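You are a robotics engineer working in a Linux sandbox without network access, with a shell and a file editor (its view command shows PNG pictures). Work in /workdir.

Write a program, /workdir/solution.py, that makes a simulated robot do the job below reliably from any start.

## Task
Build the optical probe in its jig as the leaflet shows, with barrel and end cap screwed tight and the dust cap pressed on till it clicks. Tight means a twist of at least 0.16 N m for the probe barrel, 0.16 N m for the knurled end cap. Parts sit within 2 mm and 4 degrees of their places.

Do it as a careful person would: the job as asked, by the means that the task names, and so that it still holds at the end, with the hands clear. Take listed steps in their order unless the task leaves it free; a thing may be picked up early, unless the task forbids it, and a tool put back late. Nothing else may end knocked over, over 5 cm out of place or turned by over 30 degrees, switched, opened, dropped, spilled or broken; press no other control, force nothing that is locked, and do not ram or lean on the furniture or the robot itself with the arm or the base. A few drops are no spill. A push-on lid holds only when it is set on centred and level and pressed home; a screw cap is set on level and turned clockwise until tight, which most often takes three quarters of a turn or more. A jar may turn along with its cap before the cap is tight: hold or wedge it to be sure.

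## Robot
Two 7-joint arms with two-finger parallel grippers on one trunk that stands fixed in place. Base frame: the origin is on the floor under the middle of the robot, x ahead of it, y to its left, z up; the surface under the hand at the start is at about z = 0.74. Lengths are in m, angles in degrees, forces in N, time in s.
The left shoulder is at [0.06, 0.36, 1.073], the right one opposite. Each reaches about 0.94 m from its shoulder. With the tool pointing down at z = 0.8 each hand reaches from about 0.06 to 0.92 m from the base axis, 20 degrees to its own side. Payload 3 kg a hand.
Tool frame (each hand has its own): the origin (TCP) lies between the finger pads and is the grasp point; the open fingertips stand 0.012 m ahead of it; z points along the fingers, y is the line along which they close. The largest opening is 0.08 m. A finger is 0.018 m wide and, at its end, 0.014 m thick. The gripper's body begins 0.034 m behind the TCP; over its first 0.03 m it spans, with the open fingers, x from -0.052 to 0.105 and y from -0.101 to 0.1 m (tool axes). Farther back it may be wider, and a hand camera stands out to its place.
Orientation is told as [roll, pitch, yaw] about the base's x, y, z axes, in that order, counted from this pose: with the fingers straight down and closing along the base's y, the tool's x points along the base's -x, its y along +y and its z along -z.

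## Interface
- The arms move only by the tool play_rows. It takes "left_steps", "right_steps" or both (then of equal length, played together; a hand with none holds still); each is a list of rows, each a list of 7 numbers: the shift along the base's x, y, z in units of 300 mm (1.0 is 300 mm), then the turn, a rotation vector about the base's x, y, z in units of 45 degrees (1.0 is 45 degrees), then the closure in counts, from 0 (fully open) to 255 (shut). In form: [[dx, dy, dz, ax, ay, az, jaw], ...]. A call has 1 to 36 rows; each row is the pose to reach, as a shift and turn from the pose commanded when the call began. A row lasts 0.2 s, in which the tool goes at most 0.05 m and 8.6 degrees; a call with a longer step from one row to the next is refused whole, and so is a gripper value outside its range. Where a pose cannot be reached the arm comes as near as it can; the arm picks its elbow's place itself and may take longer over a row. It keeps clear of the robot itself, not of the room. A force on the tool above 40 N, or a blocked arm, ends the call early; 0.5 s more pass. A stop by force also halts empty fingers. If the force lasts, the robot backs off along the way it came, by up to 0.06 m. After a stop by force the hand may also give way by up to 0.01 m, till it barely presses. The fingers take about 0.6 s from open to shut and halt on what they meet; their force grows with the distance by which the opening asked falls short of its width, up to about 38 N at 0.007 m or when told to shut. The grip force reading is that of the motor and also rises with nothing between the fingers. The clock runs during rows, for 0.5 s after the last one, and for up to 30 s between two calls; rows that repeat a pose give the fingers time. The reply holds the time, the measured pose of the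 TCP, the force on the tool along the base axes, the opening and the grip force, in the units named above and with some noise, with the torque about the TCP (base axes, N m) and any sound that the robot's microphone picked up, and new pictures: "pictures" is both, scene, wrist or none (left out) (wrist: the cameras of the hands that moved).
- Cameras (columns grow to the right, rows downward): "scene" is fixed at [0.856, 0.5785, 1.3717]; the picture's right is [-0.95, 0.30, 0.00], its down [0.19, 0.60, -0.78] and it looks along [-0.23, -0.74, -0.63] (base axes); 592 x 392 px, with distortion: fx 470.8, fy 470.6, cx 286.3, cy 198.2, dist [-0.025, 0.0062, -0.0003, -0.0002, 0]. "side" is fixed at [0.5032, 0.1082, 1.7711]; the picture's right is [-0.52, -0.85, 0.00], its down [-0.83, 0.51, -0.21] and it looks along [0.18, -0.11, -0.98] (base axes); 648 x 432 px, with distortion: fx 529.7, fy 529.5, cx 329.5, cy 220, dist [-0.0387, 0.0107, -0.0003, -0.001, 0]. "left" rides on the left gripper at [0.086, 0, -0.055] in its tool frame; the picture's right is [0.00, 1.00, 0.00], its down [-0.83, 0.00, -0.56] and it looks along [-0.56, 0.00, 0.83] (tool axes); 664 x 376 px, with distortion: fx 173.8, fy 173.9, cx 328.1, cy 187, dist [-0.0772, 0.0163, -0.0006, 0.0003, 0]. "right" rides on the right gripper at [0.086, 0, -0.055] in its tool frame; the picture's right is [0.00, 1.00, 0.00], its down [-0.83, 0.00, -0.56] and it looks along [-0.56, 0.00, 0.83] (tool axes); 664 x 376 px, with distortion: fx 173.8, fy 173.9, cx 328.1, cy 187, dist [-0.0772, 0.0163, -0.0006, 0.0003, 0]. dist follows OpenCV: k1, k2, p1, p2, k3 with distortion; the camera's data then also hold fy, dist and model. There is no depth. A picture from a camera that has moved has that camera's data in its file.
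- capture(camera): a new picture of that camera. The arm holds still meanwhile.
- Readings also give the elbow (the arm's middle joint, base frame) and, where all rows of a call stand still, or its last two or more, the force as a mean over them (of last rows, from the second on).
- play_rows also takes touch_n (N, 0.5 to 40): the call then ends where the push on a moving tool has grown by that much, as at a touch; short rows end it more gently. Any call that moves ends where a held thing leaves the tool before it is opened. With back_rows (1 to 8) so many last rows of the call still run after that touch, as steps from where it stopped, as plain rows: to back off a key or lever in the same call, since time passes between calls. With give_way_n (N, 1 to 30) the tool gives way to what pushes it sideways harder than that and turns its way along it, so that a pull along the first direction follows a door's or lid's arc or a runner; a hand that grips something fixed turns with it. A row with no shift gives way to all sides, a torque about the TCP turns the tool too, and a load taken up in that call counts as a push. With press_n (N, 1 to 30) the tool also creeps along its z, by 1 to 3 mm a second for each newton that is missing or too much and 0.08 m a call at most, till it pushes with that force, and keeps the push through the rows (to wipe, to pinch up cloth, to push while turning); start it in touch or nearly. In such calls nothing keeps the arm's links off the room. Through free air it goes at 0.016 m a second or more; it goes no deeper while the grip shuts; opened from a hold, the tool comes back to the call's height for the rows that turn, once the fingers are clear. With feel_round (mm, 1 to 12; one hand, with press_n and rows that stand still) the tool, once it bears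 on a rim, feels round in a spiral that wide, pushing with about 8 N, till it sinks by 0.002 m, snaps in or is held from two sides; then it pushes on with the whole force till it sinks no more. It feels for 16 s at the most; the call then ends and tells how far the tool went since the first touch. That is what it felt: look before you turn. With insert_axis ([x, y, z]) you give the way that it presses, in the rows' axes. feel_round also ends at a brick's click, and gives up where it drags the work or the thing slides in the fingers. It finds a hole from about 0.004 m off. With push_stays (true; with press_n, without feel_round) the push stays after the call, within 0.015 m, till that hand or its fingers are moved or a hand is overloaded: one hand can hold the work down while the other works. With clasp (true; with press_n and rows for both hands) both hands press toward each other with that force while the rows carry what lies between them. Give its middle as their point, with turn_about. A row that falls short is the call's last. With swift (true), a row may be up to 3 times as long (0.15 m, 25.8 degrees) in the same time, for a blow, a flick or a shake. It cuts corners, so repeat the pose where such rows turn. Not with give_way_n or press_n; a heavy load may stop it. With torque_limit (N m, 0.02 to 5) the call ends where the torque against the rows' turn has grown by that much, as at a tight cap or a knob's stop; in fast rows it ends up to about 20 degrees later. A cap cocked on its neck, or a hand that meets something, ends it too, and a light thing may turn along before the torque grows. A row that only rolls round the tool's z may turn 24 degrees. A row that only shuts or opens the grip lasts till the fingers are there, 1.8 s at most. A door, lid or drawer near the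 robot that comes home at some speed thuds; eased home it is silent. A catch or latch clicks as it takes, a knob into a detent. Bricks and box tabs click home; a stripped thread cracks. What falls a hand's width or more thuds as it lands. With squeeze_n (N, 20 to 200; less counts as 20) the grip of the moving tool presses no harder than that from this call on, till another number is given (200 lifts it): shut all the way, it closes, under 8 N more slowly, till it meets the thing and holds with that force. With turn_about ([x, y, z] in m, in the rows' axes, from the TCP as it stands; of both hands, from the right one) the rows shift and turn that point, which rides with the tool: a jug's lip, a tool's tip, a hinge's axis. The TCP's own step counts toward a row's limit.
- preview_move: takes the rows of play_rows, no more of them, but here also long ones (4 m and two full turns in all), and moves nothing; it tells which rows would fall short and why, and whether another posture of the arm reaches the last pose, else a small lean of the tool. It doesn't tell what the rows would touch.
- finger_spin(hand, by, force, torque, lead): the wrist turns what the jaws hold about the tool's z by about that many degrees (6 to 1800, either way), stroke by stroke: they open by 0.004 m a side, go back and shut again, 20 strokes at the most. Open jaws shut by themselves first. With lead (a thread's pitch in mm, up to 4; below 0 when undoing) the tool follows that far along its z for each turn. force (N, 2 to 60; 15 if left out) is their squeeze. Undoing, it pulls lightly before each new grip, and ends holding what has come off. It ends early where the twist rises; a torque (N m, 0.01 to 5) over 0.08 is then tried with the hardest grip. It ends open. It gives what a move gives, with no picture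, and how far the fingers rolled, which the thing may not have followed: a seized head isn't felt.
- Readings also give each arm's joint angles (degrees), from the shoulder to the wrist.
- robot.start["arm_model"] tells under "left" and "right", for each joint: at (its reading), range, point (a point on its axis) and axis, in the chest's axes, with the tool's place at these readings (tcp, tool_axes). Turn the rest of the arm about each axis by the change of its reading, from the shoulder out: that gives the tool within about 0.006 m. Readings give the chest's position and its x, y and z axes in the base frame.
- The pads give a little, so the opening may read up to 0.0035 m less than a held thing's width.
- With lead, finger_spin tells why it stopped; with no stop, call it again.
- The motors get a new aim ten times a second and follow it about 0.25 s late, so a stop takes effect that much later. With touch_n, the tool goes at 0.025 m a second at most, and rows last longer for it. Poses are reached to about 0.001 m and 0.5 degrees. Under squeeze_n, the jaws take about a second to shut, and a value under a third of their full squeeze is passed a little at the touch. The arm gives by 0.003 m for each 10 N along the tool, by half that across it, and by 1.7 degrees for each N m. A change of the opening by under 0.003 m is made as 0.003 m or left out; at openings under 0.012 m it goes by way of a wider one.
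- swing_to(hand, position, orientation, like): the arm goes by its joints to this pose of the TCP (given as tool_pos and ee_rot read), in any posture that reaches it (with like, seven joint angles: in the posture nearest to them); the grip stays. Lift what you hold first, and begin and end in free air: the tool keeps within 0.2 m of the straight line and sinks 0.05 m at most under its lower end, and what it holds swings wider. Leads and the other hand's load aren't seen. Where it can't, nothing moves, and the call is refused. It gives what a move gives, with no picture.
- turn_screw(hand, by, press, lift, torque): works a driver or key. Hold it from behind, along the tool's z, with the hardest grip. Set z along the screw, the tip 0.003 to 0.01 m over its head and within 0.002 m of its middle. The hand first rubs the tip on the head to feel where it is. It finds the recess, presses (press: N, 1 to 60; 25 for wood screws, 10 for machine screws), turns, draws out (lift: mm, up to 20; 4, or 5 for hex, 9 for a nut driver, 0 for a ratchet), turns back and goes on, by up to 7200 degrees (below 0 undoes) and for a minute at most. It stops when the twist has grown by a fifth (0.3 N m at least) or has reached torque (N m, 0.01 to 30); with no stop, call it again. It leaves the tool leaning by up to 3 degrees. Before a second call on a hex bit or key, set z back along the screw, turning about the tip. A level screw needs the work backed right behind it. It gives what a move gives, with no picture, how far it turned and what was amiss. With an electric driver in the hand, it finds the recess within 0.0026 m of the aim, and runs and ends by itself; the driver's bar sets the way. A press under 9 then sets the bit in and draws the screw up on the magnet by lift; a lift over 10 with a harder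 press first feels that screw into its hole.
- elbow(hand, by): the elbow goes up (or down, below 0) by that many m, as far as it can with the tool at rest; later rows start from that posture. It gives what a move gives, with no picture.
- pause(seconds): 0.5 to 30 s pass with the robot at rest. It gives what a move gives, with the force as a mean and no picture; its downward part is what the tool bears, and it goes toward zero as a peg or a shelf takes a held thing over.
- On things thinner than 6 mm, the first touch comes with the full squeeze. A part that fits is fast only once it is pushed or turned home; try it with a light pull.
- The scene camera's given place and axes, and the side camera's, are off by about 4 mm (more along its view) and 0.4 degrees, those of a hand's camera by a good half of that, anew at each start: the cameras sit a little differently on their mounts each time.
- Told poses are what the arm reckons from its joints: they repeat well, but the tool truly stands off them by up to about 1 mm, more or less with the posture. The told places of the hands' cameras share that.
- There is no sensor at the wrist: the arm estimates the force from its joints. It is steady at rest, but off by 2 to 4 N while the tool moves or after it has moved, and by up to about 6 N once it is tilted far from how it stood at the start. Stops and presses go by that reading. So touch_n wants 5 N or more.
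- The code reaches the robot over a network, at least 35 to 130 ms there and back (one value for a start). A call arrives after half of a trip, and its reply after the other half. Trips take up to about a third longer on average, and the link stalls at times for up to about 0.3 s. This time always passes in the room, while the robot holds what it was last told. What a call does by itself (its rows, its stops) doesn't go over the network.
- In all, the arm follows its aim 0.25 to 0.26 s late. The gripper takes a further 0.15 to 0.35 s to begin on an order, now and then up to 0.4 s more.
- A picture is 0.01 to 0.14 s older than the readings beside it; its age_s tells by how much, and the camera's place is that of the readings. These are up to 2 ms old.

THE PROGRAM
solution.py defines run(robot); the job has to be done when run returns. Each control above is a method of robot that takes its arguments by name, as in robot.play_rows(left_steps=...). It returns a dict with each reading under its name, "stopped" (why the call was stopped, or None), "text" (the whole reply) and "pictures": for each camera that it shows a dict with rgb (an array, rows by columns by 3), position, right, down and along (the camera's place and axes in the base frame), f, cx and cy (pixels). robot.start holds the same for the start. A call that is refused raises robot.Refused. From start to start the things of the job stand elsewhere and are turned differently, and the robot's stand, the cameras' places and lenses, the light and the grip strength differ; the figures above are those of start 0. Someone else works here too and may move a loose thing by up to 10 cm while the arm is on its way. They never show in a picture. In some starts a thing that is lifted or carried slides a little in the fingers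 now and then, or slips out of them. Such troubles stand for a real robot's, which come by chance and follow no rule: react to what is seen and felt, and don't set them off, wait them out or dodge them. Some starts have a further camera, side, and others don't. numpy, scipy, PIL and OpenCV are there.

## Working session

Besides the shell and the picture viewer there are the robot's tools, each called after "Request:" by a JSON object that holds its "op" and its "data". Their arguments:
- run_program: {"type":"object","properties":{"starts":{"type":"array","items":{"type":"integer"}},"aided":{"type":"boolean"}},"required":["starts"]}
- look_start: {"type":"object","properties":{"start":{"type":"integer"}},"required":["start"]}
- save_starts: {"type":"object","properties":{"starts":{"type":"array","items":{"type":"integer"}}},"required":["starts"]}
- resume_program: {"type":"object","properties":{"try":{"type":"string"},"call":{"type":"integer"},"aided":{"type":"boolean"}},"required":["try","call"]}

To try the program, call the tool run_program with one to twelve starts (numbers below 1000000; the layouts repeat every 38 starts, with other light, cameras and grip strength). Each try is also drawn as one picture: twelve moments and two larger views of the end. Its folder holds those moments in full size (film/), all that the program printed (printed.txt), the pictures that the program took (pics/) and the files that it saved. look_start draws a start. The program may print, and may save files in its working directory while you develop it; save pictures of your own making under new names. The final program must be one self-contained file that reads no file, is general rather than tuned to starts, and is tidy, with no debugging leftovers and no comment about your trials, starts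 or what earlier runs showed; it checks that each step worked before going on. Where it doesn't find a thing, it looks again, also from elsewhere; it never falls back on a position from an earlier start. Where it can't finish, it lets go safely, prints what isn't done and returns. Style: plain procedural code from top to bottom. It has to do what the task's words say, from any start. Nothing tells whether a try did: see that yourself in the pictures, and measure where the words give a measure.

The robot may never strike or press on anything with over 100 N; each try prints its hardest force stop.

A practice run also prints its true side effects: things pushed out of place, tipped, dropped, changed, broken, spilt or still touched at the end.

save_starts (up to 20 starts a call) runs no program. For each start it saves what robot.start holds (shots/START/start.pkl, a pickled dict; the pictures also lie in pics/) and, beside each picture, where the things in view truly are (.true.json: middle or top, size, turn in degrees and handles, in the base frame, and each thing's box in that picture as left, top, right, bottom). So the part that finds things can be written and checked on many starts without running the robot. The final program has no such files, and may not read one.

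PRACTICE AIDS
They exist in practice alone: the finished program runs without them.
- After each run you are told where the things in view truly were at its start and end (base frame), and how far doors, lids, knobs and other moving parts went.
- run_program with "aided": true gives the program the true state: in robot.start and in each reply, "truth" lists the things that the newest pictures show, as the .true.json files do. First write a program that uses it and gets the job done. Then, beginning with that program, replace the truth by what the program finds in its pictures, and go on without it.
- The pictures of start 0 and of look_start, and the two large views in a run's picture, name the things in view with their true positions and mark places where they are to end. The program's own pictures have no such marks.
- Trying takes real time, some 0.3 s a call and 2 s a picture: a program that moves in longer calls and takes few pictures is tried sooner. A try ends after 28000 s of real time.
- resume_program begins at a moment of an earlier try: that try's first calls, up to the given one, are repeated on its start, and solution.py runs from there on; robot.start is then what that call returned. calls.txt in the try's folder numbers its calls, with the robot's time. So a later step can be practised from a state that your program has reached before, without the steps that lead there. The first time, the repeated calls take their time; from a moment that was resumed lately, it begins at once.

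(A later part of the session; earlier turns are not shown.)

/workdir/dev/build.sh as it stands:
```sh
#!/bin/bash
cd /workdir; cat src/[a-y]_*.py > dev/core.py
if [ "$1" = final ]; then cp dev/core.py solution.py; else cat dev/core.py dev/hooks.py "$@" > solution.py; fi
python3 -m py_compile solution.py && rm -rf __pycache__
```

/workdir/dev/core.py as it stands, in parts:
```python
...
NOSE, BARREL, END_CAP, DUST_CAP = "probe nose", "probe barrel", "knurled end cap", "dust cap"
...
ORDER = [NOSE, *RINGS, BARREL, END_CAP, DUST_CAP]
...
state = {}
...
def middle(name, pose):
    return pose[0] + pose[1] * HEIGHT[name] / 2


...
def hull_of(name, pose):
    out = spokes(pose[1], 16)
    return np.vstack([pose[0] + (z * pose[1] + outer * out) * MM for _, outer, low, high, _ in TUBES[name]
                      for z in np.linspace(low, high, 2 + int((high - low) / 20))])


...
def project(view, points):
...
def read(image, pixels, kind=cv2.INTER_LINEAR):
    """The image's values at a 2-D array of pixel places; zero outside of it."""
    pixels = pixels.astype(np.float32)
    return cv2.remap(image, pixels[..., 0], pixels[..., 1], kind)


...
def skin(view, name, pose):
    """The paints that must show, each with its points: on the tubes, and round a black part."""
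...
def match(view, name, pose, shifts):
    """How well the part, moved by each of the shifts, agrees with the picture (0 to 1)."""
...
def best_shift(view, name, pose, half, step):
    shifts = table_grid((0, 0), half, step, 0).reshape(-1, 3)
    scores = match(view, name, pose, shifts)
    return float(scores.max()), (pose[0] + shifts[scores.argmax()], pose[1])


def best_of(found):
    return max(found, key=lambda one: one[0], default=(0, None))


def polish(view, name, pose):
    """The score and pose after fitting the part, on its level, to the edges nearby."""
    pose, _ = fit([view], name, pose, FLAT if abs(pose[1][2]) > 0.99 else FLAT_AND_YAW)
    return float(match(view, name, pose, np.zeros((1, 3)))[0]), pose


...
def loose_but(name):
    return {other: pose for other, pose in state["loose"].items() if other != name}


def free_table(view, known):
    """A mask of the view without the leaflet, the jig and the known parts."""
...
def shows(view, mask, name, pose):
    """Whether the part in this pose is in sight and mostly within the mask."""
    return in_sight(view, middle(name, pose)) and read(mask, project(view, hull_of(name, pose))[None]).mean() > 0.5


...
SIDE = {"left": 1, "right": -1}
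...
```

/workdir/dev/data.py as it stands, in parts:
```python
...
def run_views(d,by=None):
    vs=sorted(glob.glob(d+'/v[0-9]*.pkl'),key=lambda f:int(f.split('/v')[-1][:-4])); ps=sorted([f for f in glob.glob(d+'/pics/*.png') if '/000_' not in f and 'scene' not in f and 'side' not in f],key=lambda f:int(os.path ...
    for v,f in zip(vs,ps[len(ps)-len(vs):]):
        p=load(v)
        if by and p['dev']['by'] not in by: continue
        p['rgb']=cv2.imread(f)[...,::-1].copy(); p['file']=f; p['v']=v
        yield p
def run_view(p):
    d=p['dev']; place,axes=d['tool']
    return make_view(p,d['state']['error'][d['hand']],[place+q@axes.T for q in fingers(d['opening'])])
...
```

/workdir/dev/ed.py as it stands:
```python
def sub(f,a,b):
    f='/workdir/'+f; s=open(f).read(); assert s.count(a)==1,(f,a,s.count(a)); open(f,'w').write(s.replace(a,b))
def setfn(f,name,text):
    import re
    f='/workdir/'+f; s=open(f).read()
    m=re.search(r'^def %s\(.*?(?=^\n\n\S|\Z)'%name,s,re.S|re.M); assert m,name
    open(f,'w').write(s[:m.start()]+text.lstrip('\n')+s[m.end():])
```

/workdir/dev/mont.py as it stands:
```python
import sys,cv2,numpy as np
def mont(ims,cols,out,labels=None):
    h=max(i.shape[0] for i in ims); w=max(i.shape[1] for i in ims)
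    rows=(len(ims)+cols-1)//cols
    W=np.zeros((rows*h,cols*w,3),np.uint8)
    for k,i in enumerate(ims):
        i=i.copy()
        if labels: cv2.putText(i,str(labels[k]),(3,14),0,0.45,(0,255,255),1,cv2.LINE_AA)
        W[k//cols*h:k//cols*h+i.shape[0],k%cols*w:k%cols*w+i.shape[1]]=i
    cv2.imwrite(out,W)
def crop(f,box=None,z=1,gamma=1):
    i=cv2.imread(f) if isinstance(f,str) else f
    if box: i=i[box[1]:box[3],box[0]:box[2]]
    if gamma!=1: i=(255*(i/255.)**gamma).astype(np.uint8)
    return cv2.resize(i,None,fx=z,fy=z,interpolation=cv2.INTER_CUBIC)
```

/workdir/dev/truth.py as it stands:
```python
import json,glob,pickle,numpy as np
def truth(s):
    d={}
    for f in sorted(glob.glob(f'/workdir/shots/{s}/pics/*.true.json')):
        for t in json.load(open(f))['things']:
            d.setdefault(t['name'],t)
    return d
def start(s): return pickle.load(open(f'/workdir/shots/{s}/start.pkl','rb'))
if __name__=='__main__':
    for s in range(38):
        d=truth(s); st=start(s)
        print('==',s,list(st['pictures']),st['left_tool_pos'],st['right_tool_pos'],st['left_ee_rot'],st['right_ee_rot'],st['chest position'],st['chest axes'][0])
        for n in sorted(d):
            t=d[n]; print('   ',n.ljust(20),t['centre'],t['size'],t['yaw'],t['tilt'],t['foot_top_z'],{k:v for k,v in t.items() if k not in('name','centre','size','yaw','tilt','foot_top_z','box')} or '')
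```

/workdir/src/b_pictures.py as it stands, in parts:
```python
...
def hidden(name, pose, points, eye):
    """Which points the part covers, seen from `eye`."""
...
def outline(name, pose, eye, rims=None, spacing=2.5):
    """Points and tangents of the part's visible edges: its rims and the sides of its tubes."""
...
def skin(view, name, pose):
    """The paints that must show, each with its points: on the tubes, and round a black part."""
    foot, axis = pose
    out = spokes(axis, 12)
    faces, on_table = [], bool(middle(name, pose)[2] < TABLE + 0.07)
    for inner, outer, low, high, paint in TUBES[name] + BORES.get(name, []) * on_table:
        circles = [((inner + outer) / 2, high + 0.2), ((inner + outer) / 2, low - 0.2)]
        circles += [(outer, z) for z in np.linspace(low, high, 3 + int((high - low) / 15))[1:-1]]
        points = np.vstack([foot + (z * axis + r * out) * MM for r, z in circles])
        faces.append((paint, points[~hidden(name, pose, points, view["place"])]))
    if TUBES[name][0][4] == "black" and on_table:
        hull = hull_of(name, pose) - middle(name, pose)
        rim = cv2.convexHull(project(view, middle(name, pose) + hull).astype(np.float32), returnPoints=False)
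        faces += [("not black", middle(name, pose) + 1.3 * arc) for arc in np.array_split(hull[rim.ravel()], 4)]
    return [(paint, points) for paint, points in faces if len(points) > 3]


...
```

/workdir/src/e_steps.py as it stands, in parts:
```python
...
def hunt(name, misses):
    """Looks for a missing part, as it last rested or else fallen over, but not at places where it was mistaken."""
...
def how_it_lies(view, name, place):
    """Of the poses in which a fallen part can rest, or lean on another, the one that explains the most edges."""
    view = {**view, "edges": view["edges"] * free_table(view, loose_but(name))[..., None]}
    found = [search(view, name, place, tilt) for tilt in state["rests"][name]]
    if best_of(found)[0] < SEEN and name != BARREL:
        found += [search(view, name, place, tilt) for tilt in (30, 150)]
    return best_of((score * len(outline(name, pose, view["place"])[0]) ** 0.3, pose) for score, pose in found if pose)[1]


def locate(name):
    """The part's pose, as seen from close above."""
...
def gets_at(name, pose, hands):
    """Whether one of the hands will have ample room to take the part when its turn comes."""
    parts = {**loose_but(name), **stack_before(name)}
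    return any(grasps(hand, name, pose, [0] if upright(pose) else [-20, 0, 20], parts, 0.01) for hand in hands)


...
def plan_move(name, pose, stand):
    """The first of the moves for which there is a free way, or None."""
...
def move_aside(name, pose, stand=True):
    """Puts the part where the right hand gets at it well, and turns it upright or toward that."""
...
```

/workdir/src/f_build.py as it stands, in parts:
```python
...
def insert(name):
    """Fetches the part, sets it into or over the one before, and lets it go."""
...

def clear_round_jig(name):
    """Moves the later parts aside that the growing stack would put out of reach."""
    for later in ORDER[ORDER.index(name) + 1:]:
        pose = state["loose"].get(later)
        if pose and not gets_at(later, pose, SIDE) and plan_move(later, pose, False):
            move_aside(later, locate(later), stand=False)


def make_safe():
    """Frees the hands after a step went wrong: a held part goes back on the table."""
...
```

```bash
cd /workdir && dev/build.sh && cat > dev/t40.py <<'E'
from data import *
import sys
prev=None
for p in run_views(sys.argv[1]):
    s=p['dev']['state']; keys=set(s['loose'])|set(s['built'])|set(s['held'].values())
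    if prev is not None and prev-keys: print(p['v'],p['file'],'lost',prev-keys,'after',last['v'],last['dev']['by'],last['file'],'last',{k:v.round(3) for k,v in s['last'].items()})
    if prev is not None and keys-prev and len(prev): print(p['v'],'gained',keys-prev)
    prev=keys; last=p
E
cd dev; for d in ../runs/041_* ; do echo $d; python3 t40.py $d; done 2>&1 | cut -c1-250
```

```text
../runs/041_start116
../runs/041_start116/v060.pkl ../runs/041_start116/pics/074_right.png lost {'probe nose'} after ../runs/041_start116/v045.pkl check_grasp ../runs/041_start116/pics/055_right.png last {}
../runs/041_start116/v062.pkl gained {'probe nose'}
../runs/041_start116/v086.pkl ../runs/041_start116/pics/105_right.png lost {'blue lens cell'} after ../runs/041_start116/v074.pkl check_grasp ../runs/041_start116/pics/090_right.png last {}
../runs/041_start116/v089.pkl gained {'blue lens cell'}
../runs/041_start116/v132.pkl ../runs/041_start116/pics/158_right.png lost {'spacer tube'} after ../runs/041_start116/v122.pkl check_grasp ../runs/041_start116/pics/147_right.png last {}
../runs/041_start116/v134.pkl gained {'spacer tube'}
../runs/041_start116/v163.pkl ../runs/041_start116/pics/193_right.png lost {'red aperture stop'} after ../runs/041_start116/v149.pkl check_grasp ../runs/041_start116/pics/177_right.png last {}
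../runs/041_start116/v165.pkl gained {'red aperture stop'}
../runs/041_start116/v210.pkl ../runs/041_start116/pics/244_right.png lost {'green lens cell'} after ../runs/041_start116/v196.pkl check_grasp ../runs/041_start116/pics/229_right.png last {}
../runs/041_start116/v212.pkl gained {'green lens cell'}
../runs/041_start116/v233.pkl ../runs/041_start116/pics/269_right.png lost {'black baffle ring'} after ../runs/041_start116/v222.pkl check_grasp ../runs/041_start116/pics/257_right.png last {}
../runs/041_start116/v235.pkl gained {'black baffle ring'}
../runs/041_start116/v261.pkl ../runs/041_start116/pics/299_right.png lost {'purple filter cell'} after ../runs/041_start116/v250.pkl check_grasp ../runs/041_start116/pics/287_right.png last {}
../runs/041_start116/v263.pkl gained {'purple filter cell'}
../runs/041_start116/v285.pkl ../runs/041_start116/pics/324_right.png lost {'pressure ring'} after ../runs/041_start116/v275.pkl check_grasp ../runs/041_start116/pics/314_right.png last {}
../runs/041_start116/v287.pkl gained {'pressure ring'}
../runs/041_start116/v340.pkl ../runs/041_start116/pics/385_right.png lost {'probe barrel'} after ../runs/041_start116/v320.pkl check_grasp ../runs/041_start116/pics/362_right.png last {}
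../runs/041_start116/v342.pkl gained {'probe barrel'}
../runs/041_start116/v372.pkl ../runs/041_start116/pics/419_right.png lost {'knurled end cap'} after ../runs/041_start116/v354.pkl check_grasp ../runs/041_start116/pics/399_right.png last {}
../runs/041_start116/v374.pkl gained {'knurled end cap'}
../runs/041_start116/v401.pkl ../runs/041_start116/pics/450_right.png lost {'dust cap'} after ../runs/041_start116/v390.pkl check_grasp ../runs/041_start116/pics/438_right.png last {}
../runs/041_start118
../runs/041_start118/v094.pkl ../runs/041_start118/pics/114_right.png lost {'probe nose'} after ../runs/041_start118/v079.pkl check_grasp ../runs/041_start118/pics/097_right.png last {}
../runs/041_start118/v096.pkl gained {'probe nose'}
../runs/041_start118/v119.pkl ../runs/041_start118/pics/142_right.png lost {'blue lens cell'} after ../runs/041_start118/v105.pkl check_grasp ../runs/041_start118/pics/126_right.png last {}
../runs/041_start118/v121.pkl gained {'blue lens cell'}
../runs/041_start118/v146.pkl ../runs/041_start118/pics/172_right.png lost {'spacer tube'} after ../runs/041_start118/v136.pkl check_grasp ../runs/041_start118/pics/161_right.png last {}
../runs/041_start118/v148.pkl gained {'spacer tube'}
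../runs/041_start118/v175.pkl ../runs/041_start118/pics/204_right.png lost {'red aperture stop'} after ../runs/041_start118/v161.pkl check_grasp ../runs/041_start118/pics/189_right.png last {}
../runs/041_start118/v177.pkl gained {'red aperture stop'}
../runs/041_start118/v203.pkl ../runs/041_start118/pics/234_right.png lost {'green lens cell'} after ../runs/041_start118/v189.pkl check_grasp ../runs/041_start118/pics/219_right.png last {}
../runs/041_start118/v205.pkl gained {'green lens cell'}
../runs/041_start118/v235.pkl ../runs/041_start118/pics/269_right.png lost {'black baffle ring'} after ../runs/041_start118/v221.pkl check_grasp ../runs/041_start118/pics/254_right.png last {}
../runs/041_start118/v237.pkl gained {'black baffle ring'}
../runs/041_start118/v261.pkl ../runs/041_start118/pics/297_right.png lost {'purple filter cell'} after ../runs/041_start118/v249.pkl check_grasp ../runs/041_start118/pics/284_right.png last {}
../runs/041_start118/v263.pkl gained {'purple filter cell'}
../runs/041_start118/v292.pkl ../runs/041_start118/pics/330_right.png lost {'pressure ring'} after ../runs/041_start118/v278.pkl check_grasp ../runs/041_start118/pics/315_right.png last {}
../runs/041_start118/v294.pkl gained {'pressure ring'}
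../runs/041_start118/v352.pkl ../runs/041_start118/pics/395_right.png lost {'probe barrel'} after ../runs/041_start118/v329.pkl check_grasp ../runs/041_start118/pics/369_right.png last {}
../runs/041_start118/v354.pkl gained {'probe barrel'}
../runs/041_start118/v391.pkl ../runs/041_start118/pics/436_right.png lost {'knurled end cap'} after ../runs/041_start118/v370.pkl check_grasp ../runs/041_start118/pics/413_right.png last {}
../runs/041_start118/v393.pkl gained {'knurled end cap'}
../runs/041_start118/v420.pkl ../runs/041_start118/pics/466_right.png lost {'dust cap'} after ../runs/041_start118/v406.pkl check_grasp ../runs/041_start118/pics/452_right.png last {}
../runs/041_start121
../runs/041_start121/v092.pkl ../runs/041_start121/pics/113_right.png lost {'probe nose'} after ../runs/041_start121/v077.pkl check_grasp ../runs/041_start121/pics/096_right.png last {}
../runs/041_start121/v094.pkl gained {'probe nose'}
../runs/041_start121/v111.pkl ../runs/041_start121/pics/136_right.png lost {'blue lens cell'} after ../runs/041_start121/v097.pkl take ../runs/041_start121/pics/119_right.png last {}
../runs/041_start121/v113.pkl gained {'blue lens cell'}
../runs/041_start121/v137.pkl ../runs/041_start121/pics/165_right.png lost {'blue lens cell'} after ../runs/041_start121/v125.pkl check_grasp ../runs/041_start121/pics/152_right.png last {}
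../runs/041_start121/v139.pkl gained {'blue lens cell'}
../runs/041_start121/v165.pkl ../runs/041_start121/pics/196_right.png lost {'spacer tube'} after ../runs/041_start121/v151.pkl check_grasp ../runs/041_start121/pics/181_right.png last {}
../runs/041_start121/v167.pkl gained {'spacer tube'}
../runs/041_start121/v197.pkl ../runs/041_start121/pics/231_right.png lost {'red aperture stop'} after ../runs/041_start121/v183.pkl check_grasp ../runs/041_start121/pics/215_right.png last {}
../runs/041_start121/v199.pkl gained {'red aperture stop'}
../runs/041_start121/v225.pkl ../runs/041_start121/pics/261_right.png lost {'green lens cell'} after ../runs/041_start121/v211.pkl check_grasp ../runs/041_start121/pics/246_right.png last {}
../runs/041_start121/v227.pkl gained {'green lens cell'}
../runs/041_start121/v253.pkl ../runs/041_start121/pics/291_right.png lost {'black baffle ring'} after ../runs/041_start121/v242.pkl check_grasp ../runs/041_start121/pics/279_right.png last {}
../runs/041_start121/v255.pkl gained {'black baffle ring'}
../runs/041_start121/v272.pkl ../runs/041_start121/pics/311_right.png lost {'purple filter cell'} after ../runs/041_start121/v258.pkl take ../runs/041_start121/pics/296_right.png last {}
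../runs/041_start121/v274.pkl gained {'purple filter cell'}
../runs/041_start121/v300.pkl ../runs/041_start121/pics/341_right.png lost {'purple filter cell'} after ../runs/041_start121/v287.pkl check_grasp ../runs/041_start121/pics/327_right.png last {}
../runs/041_start121/v302.pkl gained {'purple filter cell'}
../runs/041_start121/v329.pkl ../runs/041_start121/pics/371_right.png lost {'pressure ring'} after ../runs/041_start121/v315.pkl check_grasp ../runs/041_start121/pics/357_right.png last {}
../runs/041_start121/v332.pkl gained {'pressure ring'}
../runs/041_start121/v389.pkl ../runs/041_start121/pics/437_right.png lost {'probe barrel'} after ../runs/041_start121/v366.pkl check_grasp ../runs/041_start121/pics/411_right.png last {}
../runs/041_start121/v391.pkl gained {'probe barrel'}
../runs/041_start121/v417.pkl ../runs/041_start121/pics/466_right.png lost {'knurled end cap'} after ../runs/041_start121/v399.pkl check_grasp ../runs/041_start121/pics/447_right.png last {}
../runs/041_start121/v419.pkl gained {'knurled end cap'}
../runs/041_start121/v445.pkl ../runs/041_start121/pics/495_right.png lost {'dust cap'} after ../runs/041_start121/v431.pkl check_grasp ../runs/041_start121/pics/481_right.png last {}
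../runs/041_start126
../runs/041_start126/v050.pkl ../runs/041_start126/pics/063_right.png lost {'probe barrel'} after ../runs/041_start126/v047.pkl look_at ../runs/041_start126/pics/059_right.png last {'probe barrel': array([ 0.821, -0.044,  0.765])}
../runs/041_start126/v066.pkl ../runs/041_start126/pics/083_right.png lost {'dust cap'} after ../runs/041_start126/v063.pkl look_at ../runs/041_start126/pics/079_right.png last {'probe barrel': array([ 0.821, -0.044,  0.765]), 'dust cap': array([ 0.6
../runs/041_start126/v066.pkl gained {'probe barrel'}
../runs/041_start126/v093.pkl ../runs/041_start126/pics/114_right.png lost {'probe nose'} after ../runs/041_start126/v081.pkl check_grasp ../runs/041_start126/pics/100_right.png last {'probe barrel': array([ 0.821, -0.044,  0.765]), 'dust cap': array
../runs/041_start126/v095.pkl gained {'probe nose'}
../runs/041_start126/v120.pkl ../runs/041_start126/pics/144_right.png lost {'blue lens cell'} after ../runs/041_start126/v106.pkl check_grasp ../runs/041_start126/pics/129_right.png last {'probe barrel': array([ 0.821, -0.044,  0.765]), 'dust cap': a
../runs/041_start126/v122.pkl gained {'blue lens cell'}
../runs/041_start126/v143.pkl ../runs/041_start126/pics/170_right.png lost {'spacer tube'} after ../runs/041_start126/v132.pkl check_grasp ../runs/041_start126/pics/158_right.png last {'probe barrel': array([ 0.821, -0.044,  0.765]), 'dust cap': arra
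../runs/041_start126/v145.pkl gained {'spacer tube'}
../runs/041_start126/v170.pkl ../runs/041_start126/pics/200_right.png lost {'red aperture stop'} after ../runs/041_start126/v159.pkl check_grasp ../runs/041_start126/pics/188_right.png last {'probe barrel': array([ 0.821, -0.044,  0.765]), 'dust cap'
../runs/041_start126/v172.pkl gained {'red aperture stop'}
../runs/041_start126/v193.pkl ../runs/041_start126/pics/225_right.png lost {'green lens cell'} after ../runs/041_start126/v183.pkl check_grasp ../runs/041_start126/pics/214_right.png last {'probe barrel': array([ 0.821, -0.044,  0.765]), 'dust cap': 
../runs/041_start126/v195.pkl gained {'green lens cell'}
../runs/041_start126/v219.pkl ../runs/041_start126/pics/253_right.png lost {'black baffle ring'} after ../runs/041_start126/v209.pkl check_grasp ../runs/041_start126/pics/242_right.png last {'probe barrel': array([ 0.821, -0.044,  0.765]), 'dust cap'
../runs/041_start126/v221.pkl gained {'black baffle ring'}
../runs/041_start126/v250.pkl ../runs/041_start126/pics/286_right.png lost {'purple filter cell'} after ../runs/041_start126/v236.pkl check_grasp ../runs/041_start126/pics/271_right.png last {'probe barrel': array([ 0.821, -0.044,  0.765]), 'dust cap
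../runs/041_start126/v252.pkl gained {'purple filter cell'}
../runs/041_start126/v278.pkl ../runs/041_start126/pics/316_right.png lost {'pressure ring'} after ../runs/041_start126/v264.pkl check_grasp ../runs/041_start126/pics/301_right.png last {'probe barrel': array([ 0.821, -0.044,  0.765]), 'dust cap': ar
../runs/041_start126/v280.pkl gained {'pressure ring'}
../runs/041_start126/v312.pkl gained {'dust cap'}
../runs/041_start126/v366.pkl ../runs/041_start126/pics/411_right.png lost {'probe barrel'} after ../runs/041_start126/v343.pkl check_grasp ../runs/041_start126/pics/385_right.png last {'probe barrel': array([ 0.821, -0.044,  0.765]), 'dust cap': arr
../runs/041_start126/v368.pkl gained {'probe barrel'}
../runs/041_start126/v400.pkl ../runs/041_start126/pics/447_right.png lost {'knurled end cap'} after ../runs/041_start126/v380.pkl check_grasp ../runs/041_start126/pics/425_right.png last {'probe barrel': array([ 0.821, -0.044,  0.765]), 'dust cap': 
../runs/041_start126/v402.pkl gained {'knurled end cap'}
../runs/041_start126/v427.pkl ../runs/041_start126/pics/475_right.png lost {'dust cap'} after ../runs/041_start126/v413.pkl check_grasp ../runs/041_start126/pics/461_right.png last {'probe barrel': array([ 0.821, -0.044,  0.765]), 'dust cap': array([
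../runs/041_start147
../runs/041_start147/v107.pkl ../runs/041_start147/pics/131_right.png lost {'probe nose'} after ../runs/041_start147/v091.pkl check_grasp ../runs/041_start147/pics/112_right.png last {}
../runs/041_start147/v109.pkl gained {'probe nose'}
../runs/041_start147/v134.pkl ../runs/041_start147/pics/161_right.png lost {'blue lens cell'} after ../runs/041_start147/v124.pkl check_grasp ../runs/041_start147/pics/150_right.png last {}
../runs/041_start147/v137.pkl gained {'blue lens cell'}
../runs/041_start147/v172.pkl ../runs/041_start147/pics/204_right.png lost {'spacer tube'} after ../runs/041_start147/v158.pkl take ../runs/041_start147/pics/189_right.png last {}
../runs/041_start147/v174.pkl gained {'spacer tube'}
../runs/041_start147/v237.pkl ../runs/041_start147/pics/276_right.png lost {'spacer tube'} after ../runs/041_start147/v223.pkl check_grasp ../runs/041_start147/pics/261_right.png last {}
../runs/041_start147/v239.pkl gained {'spacer tube'}
../runs/041_start147/v268.pkl ../runs/041_start147/pics/309_right.png lost {'red aperture stop'} after ../runs/041_start147/v254.pkl check_grasp ../runs/041_start147/pics/294_right.png last {}
../runs/041_start147/v270.pkl gained {'red aperture stop'}
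../runs/041_start147/v291.pkl ../runs/041_start147/pics/333_right.png lost {'green lens cell'} after ../runs/041_start147/v281.pkl check_grasp ../runs/041_start147/pics/322_right.png last {}
../runs/041_start147/v293.pkl gained {'green lens cell'}
../runs/041_start147/v319.pkl ../runs/041_start147/pics/362_right.png lost {'black baffle ring'} after ../runs/041_start147/v305.pkl check_grasp ../runs/041_start147/pics/348_right.png last {}
../runs/041_start147/v321.pkl gained {'black baffle ring'}
../runs/041_start147/v350.pkl ../runs/041_start147/pics/395_right.png lost {'purple filter cell'} after ../runs/041_start147/v336.pkl check_grasp ../runs/041_start147/pics/380_right.png last {}
../runs/041_start147/v352.pkl gained {'purple filter cell'}
../runs/041_start147/v371.pkl ../runs/041_start147/pics/417_right.png lost {'pressure ring'} after ../runs/041_start147/v361.pkl check_grasp ../runs/041_start147/pics/406_right.png last {}
../runs/041_start147/v374.pkl gained {'pressure ring'}
../runs/041_start147/v443.pkl ../runs/041_start147/pics/493_right.png lost {'probe barrel'} after ../runs/041_start147/v421.pkl check_grasp ../runs/041_start147/pics/470_right.png last {'probe barrel': array([0.571, 0.1  , 0.8  ])}
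../runs/041_start147/v445.pkl gained {'probe barrel'}
../runs/041_start147/v480.pkl ../runs/041_start147/pics/532_right.png lost {'knurled end cap'} after ../runs/041_start147/v458.pkl check_grasp ../runs/041_start147/pics/509_right.png last {'probe barrel': array([0.571, 0.1  , 0.8  ])}
< truncated lines 119-167 >
... {'probe nose'} after ../runs/041_start300/v046.pkl take ../runs/041_start300/pics/057_right.png last {}
../runs/041_start300/v061.pkl gained {'probe nose'}
../runs/041_start300/v088.pkl ../runs/041_start300/pics/109_right.png lost {'probe nose'} after ../runs/041_start300/v076.pkl check_grasp ../runs/041_start300/pics/094_right.png last {}
../runs/041_start300/v090.pkl gained {'probe nose'}
../runs/041_start300/v114.pkl ../runs/041_start300/pics/138_right.png lost {'blue lens cell'} after ../runs/041_start300/v104.pkl check_grasp ../runs/041_start300/pics/127_right.png last {}
../runs/041_start300/v116.pkl gained {'blue lens cell'}
../runs/041_start300/v149.pkl ../runs/041_start300/pics/178_right.png lost {'spacer tube'} after ../runs/041_start300/v139.pkl check_grasp ../runs/041_start300/pics/166_right.png last {'spacer tube': array([0.533, 0.033, 0.753])}
../runs/041_start300/v151.pkl gained {'spacer tube'}
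../runs/041_start300/v175.pkl ../runs/041_start300/pics/206_right.png lost {'red aperture stop'} after ../runs/041_start300/v164.pkl check_grasp ../runs/041_start300/pics/194_right.png last {'spacer tube': array([0.533, 0.033, 0.753])}
../runs/041_start300/v178.pkl gained {'red aperture stop'}
../runs/041_start300/v198.pkl ../runs/041_start300/pics/232_right.png lost {'green lens cell'} after ../runs/041_start300/v183.pkl take ../runs/041_start300/pics/215_left.png last {'spacer tube': array([0.533, 0.033, 0.753])}
../runs/041_start300/v200.pkl gained {'green lens cell'}
../runs/041_start300/v228.pkl ../runs/041_start300/pics/264_right.png lost {'green lens cell'} after ../runs/041_start300/v214.pkl check_grasp ../runs/041_start300/pics/249_right.png last {'spacer tube': array([0.533, 0.033, 0.753])}
../runs/041_start300/v230.pkl gained {'green lens cell'}
../runs/041_start300/v255.pkl ../runs/041_start300/pics/293_right.png lost {'black baffle ring'} after ../runs/041_start300/v241.pkl check_grasp ../runs/041_start300/pics/278_right.png last {'spacer tube': array([0.533, 0.033, 0.753])}
../runs/041_start300/v257.pkl gained {'black baffle ring'}
../runs/041_start300/v283.pkl ../runs/041_start300/pics/323_right.png lost {'purple filter cell'} after ../runs/041_start300/v269.pkl check_grasp ../runs/041_start300/pics/308_right.png last {'spacer tube': array([0.533, 0.033, 0.753])}
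../runs/041_start300/v285.pkl gained {'purple filter cell'}
../runs/041_start300/v313.pkl ../runs/041_start300/pics/354_right.png lost {'pressure ring'} after ../runs/041_start300/v299.pkl check_grasp ../runs/041_start300/pics/339_right.png last {'spacer tube': array([0.533, 0.033, 0.753])}
../runs/041_start300/v315.pkl gained {'pressure ring'}
../runs/041_start300/v363.pkl ../runs/041_start300/pics/409_right.png lost {'probe barrel'} after ../runs/041_start300/v344.pkl check_grasp ../runs/041_start300/pics/387_right.png last {'spacer tube': array([0.533, 0.033, 0.753])}
../runs/041_start300/v365.pkl gained {'probe barrel'}
../runs/041_start300/v395.pkl ../runs/041_start300/pics/442_right.png lost {'knurled end cap'} after ../runs/041_start300/v377.pkl check_grasp ../runs/041_start300/pics/423_right.png last {'spacer tube': array([0.533, 0.033, 0.753])}
../runs/041_start300/v397.pkl gained {'knurled end cap'}
../runs/041_start300/v419.pkl ../runs/041_start300/pics/467_right.png lost {'dust cap'} after ../runs/041_start300/v409.pkl check_grasp ../runs/041_start300/pics/457_right.png last {'spacer tube': array([0.533, 0.033, 0.753])}
../runs/041_start34
../runs/041_start34/v063.pkl ../runs/041_start34/pics/078_right.png lost {'probe nose'} after ../runs/041_start34/v050.pkl take ../runs/041_start34/pics/062_right.png last {}
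../runs/041_start34/v065.pkl gained {'probe nose'}
../runs/041_start35
../runs/041_start35/v054.pkl ../runs/041_start35/pics/067_right.png lost {'probe nose'} after ../runs/041_start35/v041.pkl check_grasp ../runs/041_start35/pics/050_right.png last {}
../runs/041_start35/v056.pkl gained {'probe nose'}
../runs/041_start35/v084.pkl ../runs/041_start35/pics/103_right.png lost {'blue lens cell'} after ../runs/041_start35/v070.pkl check_grasp ../runs/041_start35/pics/086_right.png last {}
../runs/041_start35/v086.pkl gained {'blue lens cell'}
../runs/041_start35/v114.pkl ../runs/041_start35/pics/137_right.png lost {'spacer tube'} after ../runs/041_start35/v101.pkl check_grasp ../runs/041_start35/pics/122_right.png last {}
../runs/041_start35/v116.pkl gained {'spacer tube'}
../runs/041_start35/v144.pkl ../runs/041_start35/pics/171_right.png lost {'red aperture stop'} after ../runs/041_start35/v131.pkl check_grasp ../runs/041_start35/pics/156_right.png last {}
../runs/041_start35/v147.pkl gained {'red aperture stop'}
../runs/041_start35/v195.pkl ../runs/041_start35/pics/228_right.png lost {'green lens cell'} after ../runs/041_start35/v181.pkl check_grasp ../runs/041_start35/pics/213_right.png last {}
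../runs/041_start35/v197.pkl gained {'green lens cell'}
../runs/041_start35/v219.pkl ../runs/041_start35/pics/254_right.png lost {'black baffle ring'} after ../runs/041_start35/v205.pkl check_grasp ../runs/041_start35/pics/239_right.png last {}
../runs/041_start35/v221.pkl gained {'black baffle ring'}
../runs/041_start35/v249.pkl ../runs/041_start35/pics/286_right.png lost {'purple filter cell'} after ../runs/041_start35/v236.pkl check_grasp ../runs/041_start35/pics/272_right.png last {}
../runs/041_start35/v251.pkl gained {'purple filter cell'}
../runs/041_start35/v276.pkl ../runs/041_start35/pics/314_right.png lost {'pressure ring'} after ../runs/041_start35/v262.pkl check_grasp ../runs/041_start35/pics/300_right.png last {}
../runs/041_start35/v280.pkl gained {'pressure ring'}
../runs/041_start35/v331.pkl ../runs/041_start35/pics/375_right.png lost {'probe barrel'} after ../runs/041_start35/v311.pkl check_grasp ../runs/041_start35/pics/352_right.png last {}
../runs/041_start35/v333.pkl gained {'probe barrel'}
../runs/041_start35/v368.pkl ../runs/041_start35/pics/414_right.png lost {'knurled end cap'} after ../runs/041_start35/v346.pkl check_grasp ../runs/041_start35/pics/390_right.png last {}
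../runs/041_start35/v370.pkl gained {'knurled end cap'}
../runs/041_start35/v392.pkl ../runs/041_start35/pics/439_right.png lost {'dust cap'} after ../runs/041_start35/v382.pkl check_grasp ../runs/041_start35/pics/429_right.png last {}
../runs/041_start36
../runs/041_start36/v088.pkl ../runs/041_start36/pics/109_right.png lost {'probe nose'} after ../runs/041_start36/v076.pkl check_grasp ../runs/041_start36/pics/094_right.png last {}
../runs/041_start36/v090.pkl gained {'probe nose'}
../runs/041_start36/v115.pkl ../runs/041_start36/pics/139_right.png lost {'blue lens cell'} after ../runs/041_start36/v101.pkl check_grasp ../runs/041_start36/pics/124_right.png last {}
../runs/041_start36/v118.pkl gained {'blue lens cell'}
../runs/041_start36/v149.pkl ../runs/041_start36/pics/179_right.png lost {'spacer tube'} after ../runs/041_start36/v135.pkl take ../runs/041_start36/pics/163_right.png last {}
../runs/041_start36/v151.pkl gained {'spacer tube'}
../runs/041_start36/v213.pkl ../runs/041_start36/pics/249_right.png lost {'spacer tube'} after ../runs/041_start36/v199.pkl check_grasp ../runs/041_start36/pics/234_right.png last {}
../runs/041_start36/v215.pkl gained {'spacer tube'}
../runs/041_start36/v235.pkl ../runs/041_start36/pics/273_right.png lost {'red aperture stop'} after ../runs/041_start36/v225.pkl check_grasp ../runs/041_start36/pics/262_right.png last {}
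../runs/041_start36/v238.pkl gained {'red aperture stop'}
../runs/041_start36/v281.pkl ../runs/041_start36/pics/322_right.png lost {'green lens cell'} after ../runs/041_start36/v267.pkl check_grasp ../runs/041_start36/pics/308_right.png last {}
../runs/041_start36/v283.pkl gained {'green lens cell'}
../runs/041_start36/v303.pkl ../runs/041_start36/pics/346_right.png lost {'black baffle ring'} after ../runs/041_start36/v292.pkl check_grasp ../runs/041_start36/pics/334_right.png last {}
../runs/041_start36/v305.pkl gained {'black baffle ring'}
../runs/041_start36/v327.pkl ../runs/041_start36/pics/371_right.png lost {'purple filter cell'} after ../runs/041_start36/v313.pkl check_grasp ../runs/041_start36/pics/356_right.png last {}
../runs/041_start36/v329.pkl gained {'purple filter cell'}
../runs/041_start36/v357.pkl ../runs/041_start36/pics/402_right.png lost {'pressure ring'} after ../runs/041_start36/v345.pkl check_grasp ../runs/041_start36/pics/390_right.png last {}
../runs/041_start36/v359.pkl gained {'pressure ring'}
../runs/041_start36/v415.pkl ../runs/041_start36/pics/464_right.png lost {'probe barrel'} after ../runs/041_start36/v393.pkl check_grasp ../runs/041_start36/pics/440_right.png last {}
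../runs/041_start36/v417.pkl gained {'probe barrel'}
../runs/041_start36/v434.pkl ../runs/041_start36/pics/484_right.png lost {'knurled end cap'} after ../runs/041_start36/v420.pkl take ../runs/041_start36/pics/470_right.png last {}
../runs/041_start36/v436.pkl gained {'knurled end cap'}
../runs/041_start36/v471.pkl ../runs/041_start36/pics/523_right.png lost {'knurled end cap'} after ../runs/041_start36/v449.pkl check_grasp ../runs/041_start36/pics/500_right.png last {}
../runs/041_start36/v473.pkl gained {'knurled end cap'}
../runs/041_start36/v499.pkl ../runs/041_start36/pics/552_right.png lost {'dust cap'} after ../runs/041_start36/v485.pkl check_grasp ../runs/041_start36/pics/538_right.png last {}
../runs/041_start37
../runs/041_start37/v092.pkl ../runs/041_start37/pics/112_right.png lost {'probe nose'} after ../runs/041_start37/v080.pkl check_grasp ../runs/041_start37/pics/098_right.png last {}
../runs/041_start37/v094.pkl gained {'probe nose'}
../runs/041_start37/v119.pkl ../runs/041_start37/pics/143_right.png lost {'blue lens cell'} after ../runs/041_start37/v109.pkl check_grasp ../runs/041_start37/pics/132_right.png last {}
../runs/041_start37/v121.pkl gained {'blue lens cell'}
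../runs/041_start37/v139.pkl ../runs/041_start37/pics/165_right.png lost {'spacer tube'} after ../runs/041_start37/v129.pkl check_grasp ../runs/041_start37/pics/154_right.png last {}
../runs/041_start37/v141.pkl gained {'spacer tube'}
../runs/041_start37/v168.pkl ../runs/041_start37/pics/197_right.png lost {'red aperture stop'} after ../runs/041_start37/v156.pkl check_grasp ../runs/041_start37/pics/184_right.png last {}
../runs/041_start37/v170.pkl gained {'red aperture stop'}
../runs/041_start37/v199.pkl ../runs/041_start37/pics/231_right.png lost {'green lens cell'} after ../runs/041_start37/v185.pkl check_grasp ../runs/041_start37/pics/216_right.png last {}
../runs/041_start37/v201.pkl gained {'green lens cell'}
../runs/041_start37/v227.pkl ../runs/041_start37/pics/261_right.png lost {'black baffle ring'} after ../runs/041_start37/v214.pkl check_grasp ../runs/041_start37/pics/247_right.png last {}
../runs/041_start37/v229.pkl gained {'black baffle ring'}
../runs/041_start37/v251.pkl ../runs/041_start37/pics/287_right.png lost {'purple filter cell'} after ../runs/041_start37/v237.pkl check_grasp ../runs/041_start37/pics/272_right.png last {}
../runs/041_start37/v253.pkl gained {'purple filter cell'}
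../runs/041_start37/v273.pkl ../runs/041_start37/pics/310_right.png lost {'pressure ring'} after ../runs/041_start37/v261.pkl check_grasp ../runs/041_start37/pics/298_right.png last {}
../runs/041_start37/v275.pkl gained {'pressure ring'}
../runs/041_start37/v332.pkl ../runs/041_start37/pics/375_right.png lost {'probe barrel'} after ../runs/041_start37/v309.pkl check_grasp ../runs/041_start37/pics/349_right.png last {}
../runs/041_start37/v334.pkl gained {'probe barrel'}
../runs/041_start37/v368.pkl ../runs/041_start37/pics/414_right.png lost {'knurled end cap'} after ../runs/041_start37/v350.pkl check_grasp ../runs/041_start37/pics/394_right.png last {}
../runs/041_start37/v370.pkl gained {'knurled end cap'}
../runs/041_start37/v400.pkl ../runs/041_start37/pics/447_right.png lost {'dust cap'} after ../runs/041_start37/v386.pkl check_grasp ../runs/041_start37/pics/432_right.png last {}
../runs/041_start400
../runs/041_start400/v060.pkl ../runs/041_start400/pics/074_right.png lost {'probe nose'} after ../runs/041_start400/v045.pkl check_grasp ../runs/041_start400/pics/055_right.png last {}
../runs/041_start400/v062.pkl gained {'probe nose'}
../runs/041_start400/v087.pkl ../runs/041_start400/pics/106_right.png lost {'blue lens cell'} after ../runs/041_start400/v077.pkl check_grasp ../runs/041_start400/pics/094_right.png last {}
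../runs/041_start400/v089.pkl gained {'blue lens cell'}
../runs/041_start400/v114.pkl ../runs/041_start400/pics/137_right.png lost {'spacer tube'} after ../runs/041_start400/v100.pkl check_grasp ../runs/041_start400/pics/121_right.png last {}
../runs/041_start400/v116.pkl gained {'spacer tube'}
../runs/041_start400/v139.pkl ../runs/041_start400/pics/165_right.png lost {'red aperture stop'} after ../runs/041_start400/v129.pkl check_grasp ../runs/041_start400/pics/154_right.png last {}
../runs/041_start400/v141.pkl gained {'red aperture stop'}
../runs/041_start400/v166.pkl ../runs/041_start400/pics/195_right.png lost {'green lens cell'} after ../runs/041_start400/v156.pkl check_grasp ../runs/041_start400/pics/184_right.png last {}
../runs/041_start400/v168.pkl gained {'green lens cell'}
../runs/041_start400/v193.pkl ../runs/041_start400/pics/225_right.png lost {'black baffle ring'} after ../runs/041_start400/v179.pkl check_grasp ../runs/041_start400/pics/209_right.png last {}
../runs/041_start400/v196.pkl gained {'black baffle ring'}
../runs/041_start400/v243.pkl ../runs/041_start400/pics/280_right.png lost {'purple filter cell'} after ../runs/041_start400/v231.pkl check_grasp ../runs/041_start400/pics/267_right.png last {}
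../runs/041_start400/v245.pkl gained {'purple filter cell'}
../runs/041_start400/v270.pkl ../runs/041_start400/pics/308_right.png lost {'pressure ring'} after ../runs/041_start400/v256.pkl check_grasp ../runs/041_start400/pics/293_right.png last {}
../runs/041_start400/v272.pkl gained {'pressure ring'}
../runs/041_start400/v327.pkl ../runs/041_start400/pics/371_right.png lost {'probe barrel'} after ../runs/041_start400/v308.pkl check_grasp ../runs/041_start400/pics/349_right.png last {'probe barrel': array([0.548, 0.152, 0.765])}
../runs/041_start400/v329.pkl gained {'probe barrel'}
../runs/041_start400/v362.pkl ../runs/041_start400/pics/409_right.png lost {'knurled end cap'} after ../runs/041_start400/v343.pkl check_grasp ../runs/041_start400/pics/388_right.png last {'probe barrel': array([0.548, 0.152, 0.765])}
../runs/041_start400/v364.pkl gained {'knurled end cap'}
../runs/041_start400/v387.pkl ../runs/041_start400/pics/435_right.png lost {'dust cap'} after ../runs/041_start400/v375.pkl check_grasp ../runs/041_start400/pics/422_right.png last {'probe barrel': array([0.548, 0.152, 0.765])}
```

```bash
cd /workdir && python3 -c "
import cv2,numpy as np
a=cv2.imread('runs/041_start126/pics/059_right.png');b=cv2.imread('runs/041_start126/pics/079_right.png')
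cv2.imwrite('/tmp/a.png',np.vstack([a,b]))"
```

```text
(no output)
```

View /tmp/a.png

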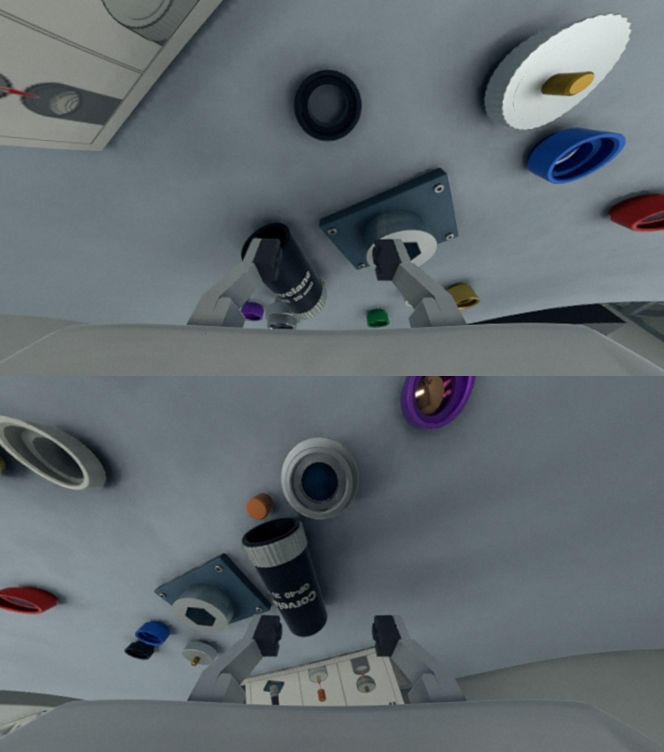

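```bash
cd /workdir/dev && cat > t41.py <<'E'
from data import *
for p in run_views('../runs/041_start126'):
    if p['v'][-7:-4] not in ('047','063'): continue
    state.update(p['dev']['state']); view=run_view(p)
    for name,pose in state['loose'].items():
        m=free_table(view,loose_but(name))
        if shows(view,m,name,pose):
            s1,p1=best_shift(view,name,pose,0.008,0.001); s,seen=polish(view,name,p1)
            e=match({**view,'paint':None},name,seen,np.zeros((1,3)))[0]
            print(p['v'][-8:],name,'%.2f %.2f edges %.2f'%(s1,s,e),middle(name,seen),read(m,project(view,hull_of(name,pose))[None]).mean())
            for paint,face in skin(view,name,seen): print('    ',paint,len(face),read(view['paint'][paint],project(view,face)[None]).mean().round(2),end='')
            print()
    print([ (t['name'],t['centre']) for t in p['dev']['truth'] if t['name'] in (DUST_CAP,BARREL)])
E
python3 t41.py
```

```text
v047.pkl probe barrel 0.00 0.00 edges 0.20 [ 0.812 -0.049  0.765] 0.77126735
     black 47 0.17     ribs 17 0.42     not black 5 0.9     not black 5 0.89     not black 5 1.0     not black 5 0.97
v047.pkl knurled end cap 0.83 0.86 edges 0.86 [ 0.796 -0.27   0.757] 1.0
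     grey 16 1.0     brass 18 0.98
v047.pkl black baffle ring 0.63 0.64 edges 0.64 [ 0.845 -0.153  0.749] 1.0
     black 12 1.0     black 14 0.98     not teal 32 1.0     not black 4 1.0     not black 4 1.0     not black 4 1.0     not black 4 1.0
[('probe barrel', [0.717, -0.03, 0.765]), ('dust cap', [0.642, -0.02, 0.75])]
v063.pkl dust cap 0.52 0.18 edges 0.81 [ 0.644 -0.021  0.75 ] 1.0
     orange 6 0.2     orange 18 0.89
v063.pkl probe nose 0.72 0.75 edges 0.75 [0.645 0.036 0.764] 1.0
     glass 18 0.76     grey 13 1.0
[('probe barrel', [0.717, -0.03, 0.765]), ('dust cap', [0.642, -0.02, 0.75])]
```

```bash
cd /workdir && python3 - <<'E'
import sys; sys.path.insert(0,'dev')
from ed import *
sub('src/b_pictures.py','''        faces.append((paint, points[~hidden(name, pose, points, view["place"])]))
''','''        faces.append((paint, points[~hidden(name, pose, points, view["place"])]))
    if name == DUST_CAP:  # too small to be judged tube by tube
        faces = [("orange", np.vstack([points for _, points in faces]))]
''')
sub('src/e_steps.py','''    return best_of((score * len(outline(name, pose, view["place"])[0]) ** 0.3, pose) for score, pose in found if pose)[1]
''','''    weighted = [(score * len(outline(name, pose, view["place"])[0]) ** 0.3, pose) for score, pose in found if pose]
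    return best_of(weighted)[1]
''')
setfn('src/f_build.py','clear_round_jig','''def clear_round_jig(name):
    """Finds later parts that have gone astray, and moves those aside that the growing stack would put out of reach."""
    for later in ORDER[ORDER.index(name) + 1:]:
        if later in state["last"] and later not in state["loose"]:
            hunt(later, [])
        pose = state["loose"].get(later)
        if pose and not gets_at(later, pose, SIDE) and plan_move(later, pose, False):
            move_aside(later, locate(later), stand=False)
''')
E
awk 'length>120{print FILENAME": "FNR}' src/*.py; dev/build.sh; cd dev; python3 t41.py | grep -A1 'dust cap 0'; cd ..; cat dev/resume.sh dev/go.py; sed -n 1,200p runs/041_start34/log.txt | cut -c1-190 | sed -n 4,48p
```

```text
v063.pkl dust cap 0.83 0.81 edges 0.81 [ 0.644 -0.021  0.75 ] 1.0
     orange 24 0.7
#!/bin/bash
# usage: resume.sh runs/xxx/v187.pkl [python statement to run instead of build_all()]
cd /workdir
python3 - "$@" <<'P'
import sys,pickle,base64
p=pickle.load(open(sys.argv[1],'rb')); st=p['dev']['state'] if 'dev' in p else p
body=open(sys.argv[2]).read() if len(sys.argv)>2 and sys.argv[2].endswith('.py') else 'def go(): '+(sys.argv[2] if len(sys.argv)>2 else 'build()')
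open('dev/_resume.py','w').write('''
%s
def run(robot):
    import base64
    state.update(_pk.loads(base64.b64decode(%r)))
    state.update(robot=robot, now=dict(robot.start)); state.setdefault('failed', []); state.setdefault('clicked', False)
    go()
'''%(body,base64.b64encode(pickle.dumps(st))))
P
dev/build.sh dev/_resume.py
def go():
    state['jaw']['right']=int(round(255*(1-jaw_gap(BARREL)/0.08)))
    _w(_st(), state['now']['right_elbow'])
    goal=np.array([0.6574,0.0016,0.7665,-53.58,20,0])
    _w({k:v[0].round(3) for k,v in state['loose'].items()}, room('right',goal,0.072), wrist_and_elbow('right',goal,1))
    by=(0.7665-tool('right')[0][2])*UP
    r=call('play_rows', right_steps=[[0,0,float(by[2])*(k+1)/11/0.3,0,0,0,state['jaw']['right']] for k in range(11)], touch_n=9, pictures='both')
    _w(r['text'])
    call('capture',camera='scene')
   62.4  29    -> None [ 0.6096 -0.099   0.776 ] 30.2 [-0.3  0.2  4.4  2.1  1.2 -3.2]
   62.4  29  locate dust cap
   70.4  31    -> ([0.7282 -0.1115 0.74] [0 0 1]) truth err [-0.8  0.5  0. ] tilt 0/0
   70.4  31  move_aside dust cap ([0.7282 -0.1115 0.74] [0 0 1]) stand=False
   70.4  31    take right dust cap [0.7282 -0.1115 0.756 20.4 0 0]
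   83.1  40      -> None grasp ([-0.0001 -0 0.0165] [0 0 -1]) o=0.0168
   83.1  40    put_down right [0.6 -0.29 0.756 7.386 0 0]
   96.6  45  insert probe nose
   96.6  45    fetch probe nose
   96.6  45      locate probe nose
   98.9  47        -> ([0.6881 -0.2346 0.74] [0 0 1]) truth err [-0.9  0.4  0.5] tilt 0/0
   98.9  47      take right probe nose [0.6881 -0.2346 0.779 -3.705 0 0]
  110.4  55        -> None grasp ([-0.0001 0 0.0394] [0.0017 -0 -1]) o=0.0490
  110.4  55    key_in
  110.4  55      hex_yaw
  111.8  56          ! play_rows stopped in row 5 (right hand): the held thing left the tool; the commanded pose is now the measured one 
  111.8  56          slip at [0.3302 0.38 1.33 -0.2 0 0.1] F[-0.1, -0.6, 0.1] o=0.0801 [0.6847 -0.2287 0.8512 -3.401 -0.1 -0.3] F[-1.2, 0.0, 1.5] o=0.0221
  111.8  56        TROUBLE the probe nose slipped out of the fingers
  111.8  56  make_safe
  111.8  56  review_stack probe nose
  111.8  56    feel_top probe nose 8 0.05
  118.3  59      press 8 25
  123.9  60        -> None [0.6092 -0.0985 0.7891 -0 -0.1 0] F[-1.9, -0.8, 7.8] o=0.0300
  125.1  61      -> -0.0239 
  125.1  61    -> False 
  125.1  61  insert probe nose
  125.1  61    fetch probe nose
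  125.1  61      locate probe nose
  125.1  61        hunt probe nose ()
  141.7  65        -> ([0.6937 -0.305 0.765] [0.0379 -0.9993 0]) truth err [ -9.4 -24.5  -6. ] tilt 148/90 az -102
  141.7  65      move_aside probe nose ([0.6937 -0.305 0.765] [0.0379 -0.9993 0])
  141.7  65        take right probe nose [0.6952 -0.345 0.769 92.17 -25 0]
  152.8  68          TROUBLE the probe nose is no longer where it was
  152.8  68  make_safe
  152.8  68  review_stack probe nose
  152.8  68    feel_top probe nose 8 0.05
  161.6  71      press 8 25
  167.2  72        -> None [0.6099 -0.099 0.7889 -0.1 0 0] F[-2.9, -1.2, 7.5] o=0.0302
  168.4  73      -> -0.0241 
  168.4  73    -> False 
  190.8  86  insert probe nose
  190.8  86    fetch probe nose
  190.8  86      locate probe nose
  199.8  89        -> ([0.6972 -0.3394 0.789] [0 0 -1]) truth err [ -6.8 -34.4  -6.5] tilt 148/180 az -14
  199.8  89      move_aside probe nose ([0.6972 -0.3394 0.789] [0 0 -1])
```

```bash
cd /workdir && dev/resume.sh runs/041_start34/s056.pkl "build(); clear_hands(); print(list(state['built']))"
```

```text
(no output)
```

Request:
{"op": "resume_program", "data": {"try": "041_start34", "call": 56, "aided": true}}

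```text
start 34: the program ran to its end; ended at 994 s after 396 calls; force stops 0; side effects: none; picture: runs/048_start34/film.png
truly, at the start (base frame, m): probe nose middle [0.689, -0.235, 0.764], turned 10.0 degrees; blue lens cell middle [0.613, -0.211, 0.751], turned 34.0 degrees; spacer tube middle [0.533, 0.031, 0.753], turned 24.0 degrees; red aperture stop middle [0.537, -0.328, 0.749], turned -156.0 degrees; green lens cell middle [0.67, 0.213, 0.75], turned 132.0 degrees; black baffle ring middle [0.504, -0.131, 0.749], turned 79.0 degrees; purple filter cell middle [0.476, 0.247, 0.749], turned 90.0 degrees; pressure ring middle [0.7, -0.343, 0.749], turned 132.0 degrees; probe barrel middle [0.675, 0.097, 0.765], turned -96.0 degrees; knurled end cap middle [0.447, -0.038, 0.757], turned 92.0 degrees; dust cap middle [0.729, -0.112, 0.75], turned 83.0 degrees
truly, at the end (base frame, m): probe nose middle [0.61, -0.1, 0.776], turned 150.0 degrees; blue lens cell middle [0.61, -0.1, 0.806], turned 79.0 degrees; spacer tube middle [0.61, -0.1, 0.824], turned 30.0 degrees; red aperture stop middle [0.61, -0.1, 0.84], turned -161.0 degrees; green lens cell middle [0.61, -0.1, 0.853], turned 169.0 degrees; black baffle ring middle [0.61, -0.1, 0.867], turned 79.0 degrees; purple filter cell middle [0.61, -0.1, 0.879], turned 93.0 degrees; pressure ring middle [0.61, -0.1, 0.892], turned 131.0 degrees; probe barrel middle [0.61, -0.1, 0.85], turned 136.0 degrees; knurled end cap middle [0.61, -0.1, 0.919], turned 98.0 degrees; dust cap middle [0.61, -0.1, 0.934], turned 62.0 degrees
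['probe nose', 'blue lens cell', 'spacer tube', 'red aperture stop', 'green lens cell', 'black baffle ring', 'purple filter cell', 'pressure ring', 'probe barrel', 'knurled end cap', 'dust cap']
```

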